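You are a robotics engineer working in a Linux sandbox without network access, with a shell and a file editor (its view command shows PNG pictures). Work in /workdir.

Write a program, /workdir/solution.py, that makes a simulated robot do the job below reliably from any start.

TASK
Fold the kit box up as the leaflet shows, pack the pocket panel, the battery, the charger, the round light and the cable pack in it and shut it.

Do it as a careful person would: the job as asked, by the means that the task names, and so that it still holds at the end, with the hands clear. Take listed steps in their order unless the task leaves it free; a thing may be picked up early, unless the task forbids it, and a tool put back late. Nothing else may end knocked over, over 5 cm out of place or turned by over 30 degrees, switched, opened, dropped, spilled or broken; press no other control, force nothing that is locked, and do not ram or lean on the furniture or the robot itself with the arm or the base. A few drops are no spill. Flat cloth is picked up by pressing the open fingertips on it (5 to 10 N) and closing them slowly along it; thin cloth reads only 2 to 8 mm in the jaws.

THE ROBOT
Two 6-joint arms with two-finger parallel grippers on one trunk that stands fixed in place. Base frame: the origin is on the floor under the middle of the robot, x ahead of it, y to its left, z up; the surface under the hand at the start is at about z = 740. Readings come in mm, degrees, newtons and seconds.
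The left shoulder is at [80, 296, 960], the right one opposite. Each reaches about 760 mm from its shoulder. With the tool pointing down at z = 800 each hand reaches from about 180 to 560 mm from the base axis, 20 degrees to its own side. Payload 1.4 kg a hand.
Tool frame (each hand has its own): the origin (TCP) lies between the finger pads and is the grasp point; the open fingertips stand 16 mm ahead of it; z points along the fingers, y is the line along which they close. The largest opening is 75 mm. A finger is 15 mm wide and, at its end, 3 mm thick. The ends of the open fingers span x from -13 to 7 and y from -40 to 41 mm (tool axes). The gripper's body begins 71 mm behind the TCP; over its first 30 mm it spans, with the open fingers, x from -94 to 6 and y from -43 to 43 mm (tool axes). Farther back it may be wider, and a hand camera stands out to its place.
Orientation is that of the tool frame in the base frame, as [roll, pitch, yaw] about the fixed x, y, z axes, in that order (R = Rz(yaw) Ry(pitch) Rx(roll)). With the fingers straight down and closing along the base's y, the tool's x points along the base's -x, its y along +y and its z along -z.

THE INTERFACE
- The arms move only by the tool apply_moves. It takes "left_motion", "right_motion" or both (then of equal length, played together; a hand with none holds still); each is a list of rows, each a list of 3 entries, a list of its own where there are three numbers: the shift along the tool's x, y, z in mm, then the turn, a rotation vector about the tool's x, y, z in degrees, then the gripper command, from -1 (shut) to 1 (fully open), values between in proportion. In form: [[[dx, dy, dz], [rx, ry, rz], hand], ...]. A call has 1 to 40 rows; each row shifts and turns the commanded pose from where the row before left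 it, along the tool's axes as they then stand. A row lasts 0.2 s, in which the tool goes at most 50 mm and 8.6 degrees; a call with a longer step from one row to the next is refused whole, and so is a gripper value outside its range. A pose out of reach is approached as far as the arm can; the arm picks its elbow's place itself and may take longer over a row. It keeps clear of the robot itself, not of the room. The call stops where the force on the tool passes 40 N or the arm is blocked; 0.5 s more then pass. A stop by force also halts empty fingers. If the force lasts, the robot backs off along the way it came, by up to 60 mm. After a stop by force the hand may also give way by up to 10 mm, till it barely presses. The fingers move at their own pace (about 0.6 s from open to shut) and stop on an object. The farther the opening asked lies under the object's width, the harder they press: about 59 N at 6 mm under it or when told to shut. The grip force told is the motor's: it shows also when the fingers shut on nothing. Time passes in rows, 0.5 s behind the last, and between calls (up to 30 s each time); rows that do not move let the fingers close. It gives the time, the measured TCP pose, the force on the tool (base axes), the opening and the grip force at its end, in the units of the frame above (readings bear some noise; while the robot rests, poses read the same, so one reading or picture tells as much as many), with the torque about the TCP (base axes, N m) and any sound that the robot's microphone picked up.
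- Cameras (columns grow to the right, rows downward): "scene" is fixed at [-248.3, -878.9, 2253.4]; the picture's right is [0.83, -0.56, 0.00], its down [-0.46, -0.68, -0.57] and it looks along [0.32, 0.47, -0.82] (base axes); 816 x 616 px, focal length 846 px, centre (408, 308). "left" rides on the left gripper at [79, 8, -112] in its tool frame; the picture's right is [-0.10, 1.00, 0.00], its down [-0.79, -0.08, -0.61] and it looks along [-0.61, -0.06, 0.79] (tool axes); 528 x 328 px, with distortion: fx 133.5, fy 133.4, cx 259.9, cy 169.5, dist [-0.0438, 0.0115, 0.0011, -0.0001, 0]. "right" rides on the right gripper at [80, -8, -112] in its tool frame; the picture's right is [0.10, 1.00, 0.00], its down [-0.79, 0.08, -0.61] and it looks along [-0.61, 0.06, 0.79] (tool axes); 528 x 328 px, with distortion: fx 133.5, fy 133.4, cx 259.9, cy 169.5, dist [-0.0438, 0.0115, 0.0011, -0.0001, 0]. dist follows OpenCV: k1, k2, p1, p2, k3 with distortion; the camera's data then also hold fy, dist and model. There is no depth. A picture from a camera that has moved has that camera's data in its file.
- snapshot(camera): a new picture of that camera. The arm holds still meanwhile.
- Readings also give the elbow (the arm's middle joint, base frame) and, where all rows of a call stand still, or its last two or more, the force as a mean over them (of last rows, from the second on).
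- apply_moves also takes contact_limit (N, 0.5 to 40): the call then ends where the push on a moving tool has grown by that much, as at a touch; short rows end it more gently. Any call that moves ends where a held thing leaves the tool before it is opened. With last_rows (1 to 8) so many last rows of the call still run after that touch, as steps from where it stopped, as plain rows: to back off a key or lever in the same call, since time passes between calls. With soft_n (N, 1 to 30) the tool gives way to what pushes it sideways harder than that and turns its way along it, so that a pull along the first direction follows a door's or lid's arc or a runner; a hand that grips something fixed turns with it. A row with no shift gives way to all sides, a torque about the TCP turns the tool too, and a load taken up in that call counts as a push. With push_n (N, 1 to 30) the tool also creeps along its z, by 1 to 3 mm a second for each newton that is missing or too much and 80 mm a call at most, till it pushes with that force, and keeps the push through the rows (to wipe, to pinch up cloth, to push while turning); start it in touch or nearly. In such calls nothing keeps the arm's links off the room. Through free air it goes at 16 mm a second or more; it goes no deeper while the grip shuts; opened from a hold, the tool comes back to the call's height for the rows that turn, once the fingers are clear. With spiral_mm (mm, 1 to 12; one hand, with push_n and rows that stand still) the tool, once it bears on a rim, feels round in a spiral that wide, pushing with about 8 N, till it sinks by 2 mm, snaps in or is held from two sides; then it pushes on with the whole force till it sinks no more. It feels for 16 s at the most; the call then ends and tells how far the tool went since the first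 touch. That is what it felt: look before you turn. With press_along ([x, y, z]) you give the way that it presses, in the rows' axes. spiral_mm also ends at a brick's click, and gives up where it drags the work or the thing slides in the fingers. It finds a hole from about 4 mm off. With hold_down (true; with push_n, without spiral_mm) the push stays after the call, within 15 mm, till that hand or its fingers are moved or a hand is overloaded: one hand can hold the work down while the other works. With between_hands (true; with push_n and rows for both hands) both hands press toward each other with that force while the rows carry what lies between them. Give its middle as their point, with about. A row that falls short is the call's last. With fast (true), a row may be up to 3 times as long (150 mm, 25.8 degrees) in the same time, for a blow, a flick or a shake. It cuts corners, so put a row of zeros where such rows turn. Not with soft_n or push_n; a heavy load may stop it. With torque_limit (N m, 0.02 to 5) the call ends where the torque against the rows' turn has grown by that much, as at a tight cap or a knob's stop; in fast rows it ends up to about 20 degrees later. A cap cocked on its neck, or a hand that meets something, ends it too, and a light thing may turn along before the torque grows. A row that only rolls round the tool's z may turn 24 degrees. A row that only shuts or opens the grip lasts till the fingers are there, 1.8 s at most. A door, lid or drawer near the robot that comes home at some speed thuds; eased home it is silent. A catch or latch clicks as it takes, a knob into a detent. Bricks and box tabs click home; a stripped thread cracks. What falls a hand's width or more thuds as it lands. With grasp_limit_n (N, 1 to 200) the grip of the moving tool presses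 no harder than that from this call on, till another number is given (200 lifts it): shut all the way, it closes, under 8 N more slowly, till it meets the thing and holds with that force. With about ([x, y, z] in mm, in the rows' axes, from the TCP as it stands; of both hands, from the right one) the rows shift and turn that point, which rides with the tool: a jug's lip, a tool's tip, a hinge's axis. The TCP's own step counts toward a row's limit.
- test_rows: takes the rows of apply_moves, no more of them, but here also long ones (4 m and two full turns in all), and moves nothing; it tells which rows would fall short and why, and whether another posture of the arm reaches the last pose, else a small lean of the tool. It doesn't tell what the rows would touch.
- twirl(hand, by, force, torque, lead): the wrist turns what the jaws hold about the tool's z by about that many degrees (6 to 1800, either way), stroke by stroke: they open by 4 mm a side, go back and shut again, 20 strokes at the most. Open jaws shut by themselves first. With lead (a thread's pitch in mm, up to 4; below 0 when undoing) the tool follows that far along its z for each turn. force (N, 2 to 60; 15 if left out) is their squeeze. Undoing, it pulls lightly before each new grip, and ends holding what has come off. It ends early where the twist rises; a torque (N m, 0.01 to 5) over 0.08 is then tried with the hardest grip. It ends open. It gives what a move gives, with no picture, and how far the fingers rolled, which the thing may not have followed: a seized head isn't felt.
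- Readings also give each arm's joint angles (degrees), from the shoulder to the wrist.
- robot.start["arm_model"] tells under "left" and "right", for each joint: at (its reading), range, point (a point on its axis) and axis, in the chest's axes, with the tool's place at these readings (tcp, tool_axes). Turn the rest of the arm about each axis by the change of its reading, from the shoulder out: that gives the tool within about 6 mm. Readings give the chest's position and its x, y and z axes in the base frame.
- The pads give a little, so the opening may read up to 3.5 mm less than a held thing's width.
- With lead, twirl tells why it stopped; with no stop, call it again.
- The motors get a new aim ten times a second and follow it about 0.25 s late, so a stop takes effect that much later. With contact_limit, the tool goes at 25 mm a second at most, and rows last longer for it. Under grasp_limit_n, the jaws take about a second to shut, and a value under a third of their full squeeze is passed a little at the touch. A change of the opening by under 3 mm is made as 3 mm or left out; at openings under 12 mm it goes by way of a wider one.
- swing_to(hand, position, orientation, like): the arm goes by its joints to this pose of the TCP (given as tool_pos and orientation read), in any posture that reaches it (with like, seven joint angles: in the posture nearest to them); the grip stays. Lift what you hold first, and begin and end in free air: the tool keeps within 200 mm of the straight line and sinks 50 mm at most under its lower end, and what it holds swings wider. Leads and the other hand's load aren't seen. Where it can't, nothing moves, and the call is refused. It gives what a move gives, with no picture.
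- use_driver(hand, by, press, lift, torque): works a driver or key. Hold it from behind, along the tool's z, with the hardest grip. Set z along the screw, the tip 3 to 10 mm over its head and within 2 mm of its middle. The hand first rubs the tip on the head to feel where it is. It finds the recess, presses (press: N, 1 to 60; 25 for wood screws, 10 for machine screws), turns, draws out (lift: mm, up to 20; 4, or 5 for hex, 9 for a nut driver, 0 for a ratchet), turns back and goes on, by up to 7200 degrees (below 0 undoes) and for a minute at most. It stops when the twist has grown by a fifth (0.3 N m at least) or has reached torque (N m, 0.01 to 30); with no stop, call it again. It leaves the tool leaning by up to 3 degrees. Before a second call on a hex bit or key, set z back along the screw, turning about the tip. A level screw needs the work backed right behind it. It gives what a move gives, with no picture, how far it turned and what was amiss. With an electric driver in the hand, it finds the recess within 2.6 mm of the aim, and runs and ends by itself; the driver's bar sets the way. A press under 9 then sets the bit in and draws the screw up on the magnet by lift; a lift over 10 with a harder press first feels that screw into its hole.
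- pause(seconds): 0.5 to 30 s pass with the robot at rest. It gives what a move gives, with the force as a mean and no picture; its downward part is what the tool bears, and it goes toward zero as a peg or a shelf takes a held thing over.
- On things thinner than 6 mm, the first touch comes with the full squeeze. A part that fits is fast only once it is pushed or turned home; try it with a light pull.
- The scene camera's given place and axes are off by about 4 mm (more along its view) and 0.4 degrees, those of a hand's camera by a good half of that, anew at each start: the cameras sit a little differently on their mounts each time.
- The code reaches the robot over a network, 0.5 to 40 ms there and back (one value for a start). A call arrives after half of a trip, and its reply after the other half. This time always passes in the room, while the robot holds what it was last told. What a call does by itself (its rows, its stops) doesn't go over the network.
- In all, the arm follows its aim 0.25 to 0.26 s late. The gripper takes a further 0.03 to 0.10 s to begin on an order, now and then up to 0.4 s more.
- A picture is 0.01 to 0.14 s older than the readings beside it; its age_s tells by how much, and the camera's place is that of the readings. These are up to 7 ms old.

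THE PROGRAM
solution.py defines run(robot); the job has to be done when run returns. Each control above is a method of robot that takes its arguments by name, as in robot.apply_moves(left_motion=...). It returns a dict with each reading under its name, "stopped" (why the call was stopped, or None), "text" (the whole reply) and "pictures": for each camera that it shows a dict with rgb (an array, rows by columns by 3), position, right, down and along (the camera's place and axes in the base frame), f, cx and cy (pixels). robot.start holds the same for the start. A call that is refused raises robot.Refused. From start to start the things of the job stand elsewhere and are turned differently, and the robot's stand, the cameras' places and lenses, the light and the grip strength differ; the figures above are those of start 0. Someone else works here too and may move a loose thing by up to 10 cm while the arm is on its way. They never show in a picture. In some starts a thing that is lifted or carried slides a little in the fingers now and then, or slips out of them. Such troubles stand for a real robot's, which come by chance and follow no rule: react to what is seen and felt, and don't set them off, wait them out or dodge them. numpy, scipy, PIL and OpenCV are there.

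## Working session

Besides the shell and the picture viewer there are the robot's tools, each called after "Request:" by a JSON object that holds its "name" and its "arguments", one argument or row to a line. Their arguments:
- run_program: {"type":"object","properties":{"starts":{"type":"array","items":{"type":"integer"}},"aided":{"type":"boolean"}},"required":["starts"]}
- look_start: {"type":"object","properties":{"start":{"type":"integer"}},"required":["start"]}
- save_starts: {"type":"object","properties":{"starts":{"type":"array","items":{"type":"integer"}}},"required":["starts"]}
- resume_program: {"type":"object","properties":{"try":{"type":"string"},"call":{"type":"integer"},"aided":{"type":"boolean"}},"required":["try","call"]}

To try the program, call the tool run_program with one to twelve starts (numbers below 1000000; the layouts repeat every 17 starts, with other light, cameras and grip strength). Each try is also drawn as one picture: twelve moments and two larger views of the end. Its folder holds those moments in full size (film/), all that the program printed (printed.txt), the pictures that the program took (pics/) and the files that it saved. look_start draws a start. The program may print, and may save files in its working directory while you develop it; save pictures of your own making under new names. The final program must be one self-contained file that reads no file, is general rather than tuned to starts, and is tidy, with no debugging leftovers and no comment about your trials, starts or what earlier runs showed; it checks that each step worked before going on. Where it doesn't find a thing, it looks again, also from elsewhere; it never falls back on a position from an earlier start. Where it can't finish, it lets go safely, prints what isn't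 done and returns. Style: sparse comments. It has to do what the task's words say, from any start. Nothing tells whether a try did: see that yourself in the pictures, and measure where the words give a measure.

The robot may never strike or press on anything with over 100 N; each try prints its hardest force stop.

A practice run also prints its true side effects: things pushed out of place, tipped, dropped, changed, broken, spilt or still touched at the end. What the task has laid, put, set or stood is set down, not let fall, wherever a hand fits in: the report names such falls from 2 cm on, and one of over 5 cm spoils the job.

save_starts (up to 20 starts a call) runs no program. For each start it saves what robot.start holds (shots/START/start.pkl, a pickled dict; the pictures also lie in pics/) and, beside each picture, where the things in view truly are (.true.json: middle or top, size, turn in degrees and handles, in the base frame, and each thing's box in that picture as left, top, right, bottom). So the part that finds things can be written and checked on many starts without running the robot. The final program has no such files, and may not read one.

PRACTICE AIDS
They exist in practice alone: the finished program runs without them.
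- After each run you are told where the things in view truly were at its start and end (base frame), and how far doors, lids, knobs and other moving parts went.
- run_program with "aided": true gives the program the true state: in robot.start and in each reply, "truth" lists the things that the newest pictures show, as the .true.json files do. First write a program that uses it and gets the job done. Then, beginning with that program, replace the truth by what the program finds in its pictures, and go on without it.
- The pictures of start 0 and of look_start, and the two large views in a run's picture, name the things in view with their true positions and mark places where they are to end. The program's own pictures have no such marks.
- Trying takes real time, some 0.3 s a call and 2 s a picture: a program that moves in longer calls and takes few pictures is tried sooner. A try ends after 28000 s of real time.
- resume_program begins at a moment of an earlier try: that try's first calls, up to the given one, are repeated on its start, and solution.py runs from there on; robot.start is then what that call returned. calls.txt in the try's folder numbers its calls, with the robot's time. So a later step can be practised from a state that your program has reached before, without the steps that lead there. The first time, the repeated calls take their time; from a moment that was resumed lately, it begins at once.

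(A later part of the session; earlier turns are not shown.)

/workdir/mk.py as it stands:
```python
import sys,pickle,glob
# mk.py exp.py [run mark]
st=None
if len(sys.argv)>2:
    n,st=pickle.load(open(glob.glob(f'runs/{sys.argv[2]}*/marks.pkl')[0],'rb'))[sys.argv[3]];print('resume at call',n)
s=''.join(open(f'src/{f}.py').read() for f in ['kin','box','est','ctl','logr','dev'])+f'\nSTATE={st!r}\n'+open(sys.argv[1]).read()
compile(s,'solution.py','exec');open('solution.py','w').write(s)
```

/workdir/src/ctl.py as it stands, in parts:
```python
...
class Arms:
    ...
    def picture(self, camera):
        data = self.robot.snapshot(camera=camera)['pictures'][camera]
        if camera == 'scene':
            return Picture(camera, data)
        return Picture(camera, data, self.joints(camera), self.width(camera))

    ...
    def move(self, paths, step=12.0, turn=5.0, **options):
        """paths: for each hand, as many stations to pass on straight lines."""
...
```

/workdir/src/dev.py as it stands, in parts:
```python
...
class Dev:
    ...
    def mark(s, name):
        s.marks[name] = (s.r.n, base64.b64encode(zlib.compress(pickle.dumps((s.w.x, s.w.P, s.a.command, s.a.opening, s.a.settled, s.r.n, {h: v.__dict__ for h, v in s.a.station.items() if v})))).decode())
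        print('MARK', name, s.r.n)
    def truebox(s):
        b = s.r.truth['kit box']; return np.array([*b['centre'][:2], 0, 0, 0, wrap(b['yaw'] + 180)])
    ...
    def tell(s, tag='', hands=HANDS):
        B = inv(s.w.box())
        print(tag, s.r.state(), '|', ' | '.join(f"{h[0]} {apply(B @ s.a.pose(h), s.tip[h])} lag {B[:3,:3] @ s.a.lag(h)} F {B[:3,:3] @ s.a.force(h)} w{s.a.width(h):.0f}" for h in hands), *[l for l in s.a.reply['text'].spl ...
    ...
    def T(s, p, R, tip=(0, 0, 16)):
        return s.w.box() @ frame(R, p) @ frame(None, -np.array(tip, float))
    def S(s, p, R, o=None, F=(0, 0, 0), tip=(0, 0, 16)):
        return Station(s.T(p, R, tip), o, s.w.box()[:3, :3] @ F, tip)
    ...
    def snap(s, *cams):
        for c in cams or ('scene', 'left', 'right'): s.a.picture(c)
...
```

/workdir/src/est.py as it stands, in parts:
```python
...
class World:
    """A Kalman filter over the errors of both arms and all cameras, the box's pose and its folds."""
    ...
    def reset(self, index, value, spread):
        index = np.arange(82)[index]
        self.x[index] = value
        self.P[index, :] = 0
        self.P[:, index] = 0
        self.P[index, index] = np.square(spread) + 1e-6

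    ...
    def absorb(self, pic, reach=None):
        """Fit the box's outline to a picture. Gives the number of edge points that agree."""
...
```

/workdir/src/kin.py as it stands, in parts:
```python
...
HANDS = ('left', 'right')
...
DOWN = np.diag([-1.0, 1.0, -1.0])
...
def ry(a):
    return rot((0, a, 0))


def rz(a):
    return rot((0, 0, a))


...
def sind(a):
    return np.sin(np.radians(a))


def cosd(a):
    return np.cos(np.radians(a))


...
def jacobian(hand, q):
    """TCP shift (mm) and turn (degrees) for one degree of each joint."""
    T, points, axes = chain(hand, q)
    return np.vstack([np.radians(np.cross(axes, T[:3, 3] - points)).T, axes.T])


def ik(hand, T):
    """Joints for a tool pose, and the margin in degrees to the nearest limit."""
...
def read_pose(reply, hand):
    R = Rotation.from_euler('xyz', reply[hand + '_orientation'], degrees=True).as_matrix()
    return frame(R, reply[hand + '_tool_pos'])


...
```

Request:
{"name": "resume_program", "arguments": {
  "try": "runs/007_start7",
  "call": 32,
  "aided": true
}}

```text
start 7: the program ran to its end; ended at 115 s after 31 calls; force stops 0; side effects: kb box is still touched; picture: runs/011_start7/film.png
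truly, at the start (base frame, mm): kit box middle [473.0, 50.0, 741.0], turned 179.0 degrees; pocket panel middle [641.0, -398.0, 748.0], turned 122.0 degrees; kit box inside top [473.0, 48.0, 743.0], turned 179.0 degrees; battery middle [412.0, -359.0, 749.0], turned -60.0 degrees; charger middle [467.0, 505.0, 749.0], turned 126.0 degrees; round light middle [622.0, 303.0, 749.0], turned -10.0 degrees; cable pack middle [352.0, 330.0, 749.0], turned -107.0 degrees; kit box lid flap middle [466.0, -290.0, 741.0], turned to 0.0 degrees (shut 90.0, open 0.0); kit box right lid wing middle [350.0, -182.0, 741.0], turned to 0.0 degrees (shut 90.0, open 0.0); kit box lid middle [468.0, -181.0, 741.0], turned to 0.0 degrees (shut 90.0, open 0.0); kit box inner wall middle [477.0, 227.0, 741.0], turned to -0.0 degrees (shut 90.0, open 0.0); kit box right front ear middle [348.0, 170.0, 741.0], turned to -0.0 degrees (shut 90.0, open 0.0); kit box right back ear middle [343.0, -65.0, 741.0], turned to 0.0 degrees (shut 90.0, open 0.0)
truly, at the end (base frame, mm): kit box middle [475.0, 55.0, 741.0], turned 179.0 degrees; pocket panel middle [641.0, -398.0, 748.0], turned 122.0 degrees; kit box inside top [475.0, 53.0, 743.0], turned 179.0 degrees; battery middle [412.0, -359.0, 749.0], turned -60.0 degrees; charger middle [467.0, 505.0, 749.0], turned 126.0 degrees; round light middle [622.0, 303.0, 749.0], turned -10.0 degrees; cable pack middle [352.0, 330.0, 749.0], turned -107.0 degrees; kit box right front ear middle [349.0, 153.0, 770.0], turned to 76.6 degrees (shut 90.0, open 0.0); kit box back wall middle [473.0, -63.0, 741.0], turned to 0.0 degrees (shut 90.0, open 0.0); kit box left side middle [603.0, 52.0, 742.0], turned to 0.1 degrees (shut 90.0, open 0.0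); kit box right side middle [347.0, 58.0, 742.0], turned to 0.1 degrees (shut 90.0, open 0.0); kit box left back ear middle [601.0, -65.0, 742.0], turned to 0.1 degrees (shut 90.0, open 0.0); kit box front wall middle [478.0, 173.0, 741.0], turned to -0.0 degrees (shut 90.0, open 0.0); kit box wall top middle [478.0, 203.0, 742.0], turned to -0.0 degrees (shut 90.0, open 0.0); kit box inner wall middle [479.0, 233.0, 742.0], turned to -0.0 degrees (shut 90.0, open 0.0); kit box right back ear middle [345.0, -60.0, 742.0], turned to 0.1 degrees (shut 90.0, open 0.0)
truly, parts that move: kit box lid flap turns from 90 (shut) to 0 (open) degrees: 0 at the start, 0 to 0 on the way, 0 at the end; kit box right lid wing turns from 90 (shut) to 0 (open) degrees: 0 at the start, 0 to 0 on the way, 0 at the end; kit box lid turns from 90 (shut) to 0 (open) degrees: 0 at the start, 0 to 0 on the way, 0 at the end; kit box inner wall turns from 90 (shut) to 0 (open) degrees: -0 at the start, -0 to -0 on the way, -0 at the end; kit box right front ear turns from 90 (shut) to 0 (open) degrees: -0 at the start, -0 to 150.5 on the way, 76.6 at the end; kit box right back ear turns from 90 (shut) to 0 (open) degrees: 0 at the start, 0 to 0.1 on the way, 0.1 at the end; kit box back wall turns from 90 (shut) to 0 (open) degrees: 0 at the start, 0 to 0 on the way, 0 at the end; kit box wall top turns from 90 (shut) to 0 (open) degrees: -0 at the start, -0 to -0 on the way, -0 at the end
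146 [475.   53.1  -0.   -0.   -0.   -1.1]
pre #36 box 475 53 741 179 t0  | l [-124.   152.5    0.4] lag [-0.1  1.4 -0.2] F [ 1.2 -0.2 -0. ] w75
push #37 box 475 53 741 179 t0  | l [-124.4  145.3    0.6] lag [-2.7 12.7 -2.4] F [-2.7  5.   0.3] w75
5 #38 box 475 53 741 179 t0 rfe=4.3 | l [-124.3  145.1    5.3] lag [-2.7 12.5 -3.1] F [ 0.   4.6 -0.8] w75
10 #39 box 475 53 741 179 t0 rfe=9.2 | l [-124.3  144.7   10.3] lag [-2.9 12.8 -3.3] F [ 0.5  5.2 -0.8] w75
20 #40 box 475 53 741 179 t0 rfe=18 | l [-124.2  142.6   19.4] lag [-2.8 13.6 -4.4] F [-0.3  4.2 -0.7] w75
30 #41 box 475 53 741 179 t0 rfe=30 | l [-124.5  138.4   30.4] lag [-3.  13.7 -2.5] F [ 1.2  3.  -0.3] w75
40 #42 box 475 53 741 179 t0 rfe=11 | l [-123.1  122.3   38.6] lag [-1.7  3.8 -0.6] F [ 1.   0.2 -1.1] w75
50 #43 box 475 53 741 179 t0 rfe=11 | l [-120.7  112.5   44. ] lag [ 0.7 -0.  -1.9] F [-0.1 -0.2 -0.6] w75
rel #44 box 475 54 741 179 t0 rfe=11 | l [-124.   162.8    4.2] lag [ 0.1 -0.5 -0.2] F [0.6 0.1 1.4] w75
under #47 box 475 54 741 179 t0 rfe=12 | l [-125.2  140.     3.7] lag [-1.1  1.4 -0.4] F [-2.3 -1.3  1.1] w75
MARK under 47
45 #48 box 475 54 741 179 t0 rfe=45 | l [-125.   121.6   31. ] lag [-1.   0.4 -1.8] F [ 3.   0.7 -1.8] w75
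  rel #49 box 475 54 741 179 t0 rfe=24 | 
60 #50 box 475 54 741 179 t0 rfe=57 | l [-124.8  114.2   39.2] lag [-0.9  2.2 -0.9] F [ 0.8  1.9 -2.7] w75
  rel #51 box 475 54 741 179 t0 rfe=26 | 
75 #52 box 475 54 741 179 t0 rfe=73 | l [-126.   102.5   42.3] lag [-2.   1.2 -2.6] F [ 0.9  1.5 -0.9] w75
  rel #53 box 475 54 741 179 t0 rfe=34 | 
90 #54 box 475 54 741 179 t0 rfe=88 | l [-126.8   91.3   44.2] lag [-2.8  1.6 -2.5] F [-1.4  1.1  0.8] w75
  rel #55 box 475 54 741 179 t0 rfe=42 | 
  10s #57 box 475 55 741 179 t0 rfe=42 | 
110 #58 box 475 55 741 179 t0 rfe=108 | l [-126.7   76.9   43.3] lag [-2.7  2.8 -1. ] F [-2.1  1.9 -0.1] w75
  rel #59 box 475 55 741 179 t0 rfe=53 | 
130 #60 box 475 55 741 179 t0 rfe=130 | l [-127.2   62.2   36.1] lag [-3.1  1.7 -0.7] F [-0.1  1.   0.8] w75
  rel #61 box 475 55 741 179 t0 rfe=65 | 
150 #62 box 475 55 741 179 t0 rfe=150 | l [-127.3   51.2   25.5] lag [-3.   1.3  0.6] F [-0.5  1.7  1.7] w75
  rel #63 box 475 55 741 179 t0 rfe=77 | 
real 89 cpu 4
```

```bash
cd /workdir && cat > exp/e5.py <<'E'
def main(d):
    a=d.a
    tip=d.tip['left']=(0,0,16)
    d.w.reset(World.BOX,d.truebox(),[1,1,0,0,0,.5]);print(d.w.absorb(a.picture('left')),d.w.x[World.BOX])
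    Z=(0,0,0);Y=50
    a.move({'left':[d.S((-160,40,40),ry(-8)@rz(-90)@DOWN,75,Z,(0,-37.5,16))]})
    for s,R,off in ((-1,ry(-3)@rz(-90)@DOWN,3),(1,ry(-25)@DOWN,6)):
        def go(*ps,**k):
            a.move({'left':[d.S(p,R,0,F,tip) for p,F in ps]},**k)
        P=lambda f,r,h=0: (s*(101.5+r*cosd(f)+off),Y,.8+r*sind(f)+h)
        F=lambda f,n,t:(s*(-n*cosd(f)-t*sind(f)),0,-n*sind(f)+t*cosd(f))
        go((P(0,60,90),Z),turn=8,step=30)
        go((P(0,57,6),Z));go((P(0,56),Z),step=4);d.tell('pre',['left'])
        go((P(0,53),F(0,5,-.5)));d.tell('push',['left'])
        for f in (5,10,20,30,45,60):
            go((P(f,53),F(f,5,min(2,f/12))),step=4);d.tell(f,['left'])
        go((P(60,60),Z),(P(30,62),Z),(P(3,62),Z));d.tell('rel',['left'])
        d.snap('left','scene')
        last=10
        for f in (60,90,130,165,175):
            go(*[(P(g,np.interp(g,[10,70],[50,38]),np.interp(g,[90,180],[0,3])),Z) for g in range(last,f+1,5)],step=6); d.tell(f,['left'])
            last=f
        go((P(178,38,3),(0,0,-8)));d.tell('press',['left'])
        go(*[(P(g,38),Z) for g in range(160,59,-10)],(P(60,38,60),Z),step=8); d.tell('  rel',[])
    d.snap('left','scene')
    d.mark('sides')
E
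python3 mk.py exp/e5.py 007 pre
```

```text
resume at call 32
```

Request:
{"name": "resume_program", "arguments": {
  "try": "runs/007_start7",
  "call": 32,
  "aided": true
}}

```text
start 7: the program ran to its end; ended at 76 s after 22 calls; force stops 0; side effects: kb box is still touched; picture: runs/012_start7/film.png
truly, at the start (base frame, mm): kit box middle [473.0, 50.0, 741.0], turned 179.0 degrees; pocket panel middle [641.0, -398.0, 748.0], turned 122.0 degrees; kit box inside top [473.0, 48.0, 743.0], turned 179.0 degrees; battery middle [412.0, -359.0, 749.0], turned -60.0 degrees; charger middle [467.0, 505.0, 749.0], turned 126.0 degrees; round light middle [622.0, 303.0, 749.0], turned -10.0 degrees; cable pack middle [352.0, 330.0, 749.0], turned -107.0 degrees; kit box lid flap middle [466.0, -290.0, 741.0], turned to 0.0 degrees (shut 90.0, open 0.0); kit box right lid wing middle [350.0, -182.0, 741.0], turned to 0.0 degrees (shut 90.0, open 0.0); kit box lid middle [468.0, -181.0, 741.0], turned to 0.0 degrees (shut 90.0, open 0.0); kit box inner wall middle [477.0, 227.0, 741.0], turned to -0.0 degrees (shut 90.0, open 0.0); kit box right front ear middle [348.0, 170.0, 741.0], turned to -0.0 degrees (shut 90.0, open 0.0); kit box right back ear middle [343.0, -65.0, 741.0], turned to 0.0 degrees (shut 90.0, open 0.0)
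truly, at the end (base frame, mm): kit box middle [477.0, 56.0, 741.0], turned 178.0 degrees; pocket panel middle [641.0, -398.0, 748.0], turned 122.0 degrees; kit box inside top [476.0, 54.0, 743.0], turned 178.0 degrees; battery middle [412.0, -359.0, 749.0], turned -60.0 degrees; charger middle [467.0, 505.0, 749.0], turned 126.0 degrees; round light middle [622.0, 303.0, 749.0], turned -10.0 degrees; cable pack middle [352.0, 330.0, 749.0], turned -107.0 degrees; kit box back wall middle [473.0, -62.0, 741.0], turned to 0.0 degrees (shut 90.0, open 0.0); kit box left side middle [605.0, 52.0, 742.0], turned to 0.1 degrees (shut 90.0, open 0.0); kit box right side middle [348.0, 60.0, 742.0], turned to 1.0 degrees (shut 90.0, open 0.0); kit box right front ear middle [352.0, 177.0, 742.0], turned to 0.0 degrees (shut 90.0, open 0.0); kit box left back ear middle [601.0, -66.0, 742.0], turned to 0.1 degrees (shut 90.0, open 0.0); kit box front wall middle [480.0, 174.0, 742.0], turned to 0.0 degrees (shut 90.0, open 0.0); kit box right back ear middle [345.0, -58.0, 742.0], turned to 0.1 degrees (shut 90.0, open 0.0); kit box wall top middle [481.0, 204.0, 742.0], turned to -0.0 degrees (shut 90.0, open 0.0); kit box left front ear middle [608.0, 169.0, 742.0], turned to -0.0 degrees (shut 90.0, open 0.0)
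truly, parts that move: kit box lid flap turns from 90 (shut) to 0 (open) degrees: 0 at the start, 0 to 0 on the way, 0 at the end; kit box right lid wing turns from 90 (shut) to 0 (open) degrees: 0 at the start, 0 to 0 on the way, 0 at the end; kit box lid turns from 90 (shut) to 0 (open) degrees: 0 at the start, 0 to 0 on the way, -0 at the end; kit box inner wall turns from 90 (shut) to 0 (open) degrees: -0 at the start, -0 to -0 on the way, -0 at the end; kit box right front ear turns from 90 (shut) to 0 (open) degrees: -0 at the start, -0 to -0 on the way, 0 at the end; kit box right back ear turns from 90 (shut) to 0 (open) degrees: 0 at the start, 0 to 0.1 on the way, 0.1 at the end; kit box back wall turns from 90 (shut) to 0 (open) degrees: 0 at the start, 0 to 0 on the way, 0 at the end; kit box wall top turns from 90 (shut) to 0 (open) degrees: -0 at the start, -0 to -0 on the way, -0 at the end
146 [475.   53.1  -0.   -0.   -0.   -1.1]
pre #37 box 475 53 741 179 t0  | l [-160.4   49.7    1.5] lag [ 0.1 -0.3  0.7] F [-0.5 -0.4  0.8] w0
push #38 box 476 54 741 178 t0  | l [-153.7   50.3    0.8] lag [-12.6   4.3  -2.4] F [-6.   1.3  1.9] w0
5 #39 box 476 55 741 178 t0 rs=1.0 | l [-146.1   47.8    5.9] lag [-5.7  1.8 -2.3] F [-0.3 -0.5 -1.2] w0
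10 #40 box 476 55 741 178 t0 rs=1.0 | l [-140.2   45.7   11.3] lag [-0.8 -0.2 -1.7] F [ 0.1  0.1 -0.7] w0
20 #41 box 476 55 741 178 t0 rs=1.0 | l [-136.1   44.9   19.4] lag [ 0.2 -1.  -2.6] F [-0.1  0.5 -1.8] w0
30 #42 box 476 55 741 178 t0 rs=1.0 | l [-133.4   45.6   27.7] lag [-0.9 -0.2 -2.3] F [ 0.5  0.8 -1. ] w0
45 #43 box 476 55 741 178 t0 rs=1.0 | l [-127.6   45.7   38.1] lag [-1.7 -0.3 -1.9] F [ 0.1 -0.6 -0.9] w0
60 #44 box 476 55 741 178 t0 rs=1.0 | l [-117.9   46.    46.7] lag [-0.1 -0.3 -0.5] F [ 1.5 -1.  -0.8] w0
rel #45 box 476 55 741 178 t0 rs=1.0 | l [-164.9   50.7    4.1] lag [1.4 0.6 0. ] F [-0.2  2.2  0.9] w0
60 #48 box 476 55 741 178 t0 rs=1.0 | l [-124.5   50.9   35.3] lag [-0.1  0.8 -0.2] F [ 0.  -0.7 -0.8] w0
90 #49 box 476 55 741 178 t0 rs=1.0 | l [-104.1   49.3   39.2] lag [ 0.3 -0.8  0.5] F [-1.6  2.  -0.4] w0
130 #50 box 476 55 741 178 t0 rs=1.0 | l [-79.9  50.6  29.9] lag [ 0.1  0.5 -1.4] F [-1.8  1.1  1.2] w0
165 #51 box 476 56 741 178 t0 rs=1.0 | l [-66.9  50.5  13. ] lag [ 0.8  0.4 -0.1] F [-0.6  0.1  0.2] w0
175 #52 box 476 56 741 178 t0 rs=1.0 | l [-65.7  50.4   7.2] lag [0.8 0.3 0.3] F [-0.1  0.5  1.2] w0
press #53 box 476 56 741 178 t0 rs=1.0 | l [-67.9  48.9   2.3] lag [2.9 0.3 2.9] F [-2.4 -0.6  7.7] w0
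  rel #54 box 477 56 741 178 t0 rs=1.0 | 
reach left [-22.1  76.   13.8  69.1   6.2   7.5] -1.3343047596287458 [589.2 100.9 846. ]
Traceback (most recent call last):
  File "solution.py", line 637, in run
    try: main(d)
         ~~~~^^^
  File "solution.py", line 653, in main
    go((P(0,60,90),Z),turn=8,step=30)
    ~~^^^^^^^^^^^^^^^^^^^^^^^^^^^^^^^
  File "solution.py", line 650, in go
    a.move({'left':[d.S(p,R,0,F,tip) for p,F in ps]},**k)
    ~~~~~~^^^^^^^^^^^^^^^^^^^^^^^^^^^^^^^^^^^^^^^^^^^^^^^
  File "solution.py", line 542, in move
    tracks[hand].append((self.command_for(hand, T, load), opening[hand] * (1 - t) + wide * t))
                         ~~~~~~~~~~~~~~~~^^^^^^^^^^^^^^^
  File "solution.py", line 525, in command_for
    raise Failed(f'the {hand} hand does not reach')
<run_path>.Failed: the left hand does not reach
real 43 cpu 2
```

```bash
cd /workdir && cat runs/012*/printed.txt | head -20
```

```text
146 [475.   53.1  -0.   -0.   -0.   -1.1]
pre #37 box 475 53 741 179 t0  | l [-160.4   49.7    1.5] lag [ 0.1 -0.3  0.7] F [-0.5 -0.4  0.8] w0
push #38 box 476 54 741 178 t0  | l [-153.7   50.3    0.8] lag [-12.6   4.3  -2.4] F [-6.   1.3  1.9] w0
5 #39 box 476 55 741 178 t0 rs=1.0 | l [-146.1   47.8    5.9] lag [-5.7  1.8 -2.3] F [-0.3 -0.5 -1.2] w0
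10 #40 box 476 55 741 178 t0 rs=1.0 | l [-140.2   45.7   11.3] lag [-0.8 -0.2 -1.7] F [ 0.1  0.1 -0.7] w0
20 #41 box 476 55 741 178 t0 rs=1.0 | l [-136.1   44.9   19.4] lag [ 0.2 -1.  -2.6] F [-0.1  0.5 -1.8] w0
30 #42 box 476 55 741 178 t0 rs=1.0 | l [-133.4   45.6   27.7] lag [-0.9 -0.2 -2.3] F [ 0.5  0.8 -1. ] w0
45 #43 box 476 55 741 178 t0 rs=1.0 | l [-127.6   45.7   38.1] lag [-1.7 -0.3 -1.9] F [ 0.1 -0.6 -0.9] w0
60 #44 box 476 55 741 178 t0 rs=1.0 | l [-117.9   46.    46.7] lag [-0.1 -0.3 -0.5] F [ 1.5 -1.  -0.8] w0
rel #45 box 476 55 741 178 t0 rs=1.0 | l [-164.9   50.7    4.1] lag [1.4 0.6 0. ] F [-0.2  2.2  0.9] w0
60 #48 box 476 55 741 178 t0 rs=1.0 | l [-124.5   50.9   35.3] lag [-0.1  0.8 -0.2] F [ 0.  -0.7 -0.8] w0
90 #49 box 476 55 741 178 t0 rs=1.0 | l [-104.1   49.3   39.2] lag [ 0.3 -0.8  0.5] F [-1.6  2.  -0.4] w0
130 #50 box 476 55 741 178 t0 rs=1.0 | l [-79.9  50.6  29.9] lag [ 0.1  0.5 -1.4] F [-1.8  1.1  1.2] w0
165 #51 box 476 56 741 178 t0 rs=1.0 | l [-66.9  50.5  13. ] lag [ 0.8  0.4 -0.1] F [-0.6  0.1  0.2] w0
175 #52 box 476 56 741 178 t0 rs=1.0 | l [-65.7  50.4   7.2] lag [0.8 0.3 0.3] F [-0.1  0.5  1.2] w0
press #53 box 476 56 741 178 t0 rs=1.0 | l [-67.9  48.9   2.3] lag [2.9 0.3 2.9] F [-2.4 -0.6  7.7] w0
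  rel #54 box 477 56 741 178 t0 rs=1.0 | 
reach left [-22.1  76.   13.8  69.1   6.2   7.5] -1.3343047596287458 [589.2 100.9 846. ]
Traceback (most recent call last):
  File "solution.py", line 637, in run
```

```bash
cd /workdir && cat tmp/k.py; cat > tmp/k2.py <<'E'
import pickle,glob,numpy as np
exec(open('src/kin.py').read())
np.set_printoptions(precision=2,suppress=True,linewidth=200)
D=[]
for f in sorted(glob.glob('runs/*/log.pkl')):
    for name,kw,r in pickle.load(open(f,'rb')):
        if 'cmd' in r and not r['stopped']:
            for h in HANDS:
                q=ik(h,read_pose(r,h))[0];qc=ik(h,r['cmd'][h])[0]
                J=jacobian(h,q);J[:3]=np.degrees(J[:3])/1000
                tau=-J.T@np.r_[r[h+'_ft_force'],r[h+'_torque']]
                if abs(qc-q).max()<10 and h+'_motion' in kw: D.append((np.radians(qc-q),tau,f[5:8],h))
dq=np.array([d[0] for d in D]);tau=np.array([d[1] for d in D])
for j in range(6):
    k=dq[:,j]@tau[:,j]/(dq[:,j]@dq[:,j]);print(j,k,np.std(tau[:,j]-k*dq[:,j]),np.std(tau[:,j]))
for d in D:
    if d[2] in('009','011','012') and abs(d[0]).max()>.02: print(d[2],d[3][0],np.degrees(d[0]),d[1])
E
python3 tmp/k2.py
```

```text
import pickle,numpy as np
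from scipy.spatial.transform import Rotation as Rot
np.set_printoptions(precision=2,suppress=True,linewidth=200)
for s in [0,1,4,13]:
  st=pickle.load(open(f'shots/{s}/start.pkl','rb'))
  for h in ['left','right']:
    m=st['arm_model'][h]
    q=np.array([0,0,0,90,90,90,0.])
    R=np.eye(3);t=np.zeros(3);out=[]
    for i in range(7):
        a=np.array(m['axis'][i]);p=np.array(m['point'][i])
        out.append(np.r_[R@p+t,R@a])
        if i==2: continue
        Ri=Rot.from_rotvec(a/np.linalg.norm(a)*(q[i]-m['at'][i]),degrees=True).as_matrix()
        t=t+R@(p-Ri@p);R=R@Ri
    print(s,h);print(np.array(out)[[0,1,3,4,5,6]]);print(R@m['tcp']+t,(R@np.array(m['tool_axes']).T).ravel()*57.3)
    p=st['pictures'][h];Rt=Rot.from_euler('xyz',st[h+'_orientation'],degrees=True).as_matrix()
    print(Rt.T@(p['position']-st[h+'_tool_pos']),100*Rt.T@p['right'],100*Rt.T@p['along'],p['f'],p['fy'],p['cx'],p['cy'],p['dist']*100)
0 27.722882410408754 0.5042077030637537 0.5085396446196823
1 292.35216077770474 1.500342852450684 3.1262086077973184
2 106.63307881055243 1.5868091714711245 1.7834825020958747
3 11.671592686972978 0.39093209747615565 0.47518299492966265
4 12.602429640197354 0.14934513696919013 0.3803256828390834
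5 7.929411864916945 0.06793863217195385 0.10712291934615173
009 r [ 0.18  1.1   1.83  1.78 -5.96  1.93] [ 0.44  9.94  5.01  0.41 -1.3   0.33]
009 l [ 0.23 -0.23 -0.07 -4.98  2.9  -1.55] [ 1.17 -0.94 -1.42 -0.78  0.71 -0.19]
009 r [ 0.42  1.54  1.35  5.2  -3.71  1.  ] [ 2.35 11.2   6.27  1.15 -0.78  0.08]
009 l [ 0.22 -0.38 -0.16 -4.67  3.08 -1.58] [ 1.12 -2.01 -2.69 -1.29  0.77 -0.27]
009 r [ 0.39  1.6   1.15  5.33 -3.49  0.95] [ 2.18 11.4   6.24  1.   -0.88  0.18]
009 l [ 0.23 -0.44 -0.32 -4.42  3.   -1.58] [ 1.33 -1.79 -2.5  -1.21  0.82 -0.28]
009 r [ 0.4   1.59  1.26  5.25 -3.49  0.94] [ 1.72 11.4   6.33  1.11 -0.97  0.19]
009 l [ 0.24 -0.47 -0.3  -4.45  2.96 -1.68] [ 1.43 -1.82 -2.35 -1.03  0.83 -0.31]
009 r [ 0.42  1.55  1.27  5.28 -3.55  0.99] [ 1.92 10.9   6.02  1.03 -0.86  0.14]
009 r [ 0.42  1.8   0.7   5.74 -3.59  0.95] [ 1.75 11.36  6.23  1.03 -0.97  0.14]
009 r [ 0.38  1.42  1.49  4.89 -3.63  1.06] [ 2.01 12.    6.82  1.29 -0.94  0.17]
009 r [ 0.35  1.64  1.07  4.79 -3.91  1.1 ] [ 2.26 11.05  6.13  1.05 -0.8   0.12]
009 r [ 0.06  1.73  0.37  3.1  -5.64  2.01] [ 1.09 11.09  5.96  0.85 -1.18  0.27]
009 r [ 0.09  1.64  0.55  2.94 -5.74  1.96] [ 0.72 11.01  5.76  0.69 -1.27  0.33]
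009 r [ 0.09  1.64  0.55  2.94 -5.74  1.96] [ 0.8  11.18  5.83  0.67 -1.32  0.35]
009 r [ 0.09  1.64  0.55  2.94 -5.74  1.96] [ 0.31 10.99  5.88  0.83 -1.35  0.3 ]
009 r [ 0.08  1.63  0.58  2.93 -5.74  1.97] [ 0.64 11.62  6.07  0.73 -1.4   0.31]
009 r [ 0.09  1.73  0.37  3.13 -5.78  1.97] [ 1.37 11.2   5.95  0.8  -1.09  0.23]
009 r [ 0.09  1.69  0.45  3.09 -5.78  1.97] [ 0.92 11.38  5.75  0.52 -1.29  0.32]
009 r [ 0.09  1.69  0.45  3.09 -5.78  1.97] [ 0.83 11.23  6.    0.83 -1.28  0.29]
009 r [ 0.08  1.69  0.47  3.07 -5.78  1.98] [ 0.59 10.94  5.81  0.78 -1.27  0.28]
009 r [ 0.08  1.69  0.47  3.07 -5.78  1.98] [ 1.3  11.06  6.03  0.96 -1.07  0.23]
009 r [ 0.08  1.69  0.47  3.07 -5.78  1.98] [ 0.52 10.89  5.47  0.46 -1.35  0.36]
009 r [ 0.08  1.69  0.47  3.07 -5.78  1.98] [ 0.87 10.74  5.65  0.71 -1.23  0.3 ]
011 l [-0.39 -0.22  0.08 -1.51 -2.96  1.05] [-1.18 -0.69 -1.6  -0.95 -0.75  0.2 ]
011 l [-0.14 -0.36  0.19 -1.54 -3.38  1.12] [-1.37 -0.52 -0.69 -0.31 -0.8   0.21]
011 l [-0.14 -0.3   0.04 -1.39 -3.43  1.22] [-1.53 -0.46 -0.58 -0.24 -0.99  0.31]
011 l [-0.22 -0.71  0.39 -1.75 -3.51  1.33] [-1.17 -0.51 -0.75 -0.37 -0.76  0.23]
011 l [-0.28 -0.33  0.29 -1.98 -3.42  1.15] [-1.01 -0.11 -0.01  0.01 -0.76  0.19]
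011 l [ 0.14  0.89 -1.18  0.92 -0.15 -0.48] [ 0.43 -0.02 -0.42 -0.29  0.19 -0.06]
012 l [ 0.15 -0.47  0.16 -2.69  1.37 -1.13] [ 0.76 -0.49 -1.93 -1.3   0.45 -0.3 ]
012 l [-0.03 -0.51  0.29 -1.29  0.81 -0.71] [ 0.17 -0.37 -0.16  0.03  0.21 -0.04]
```

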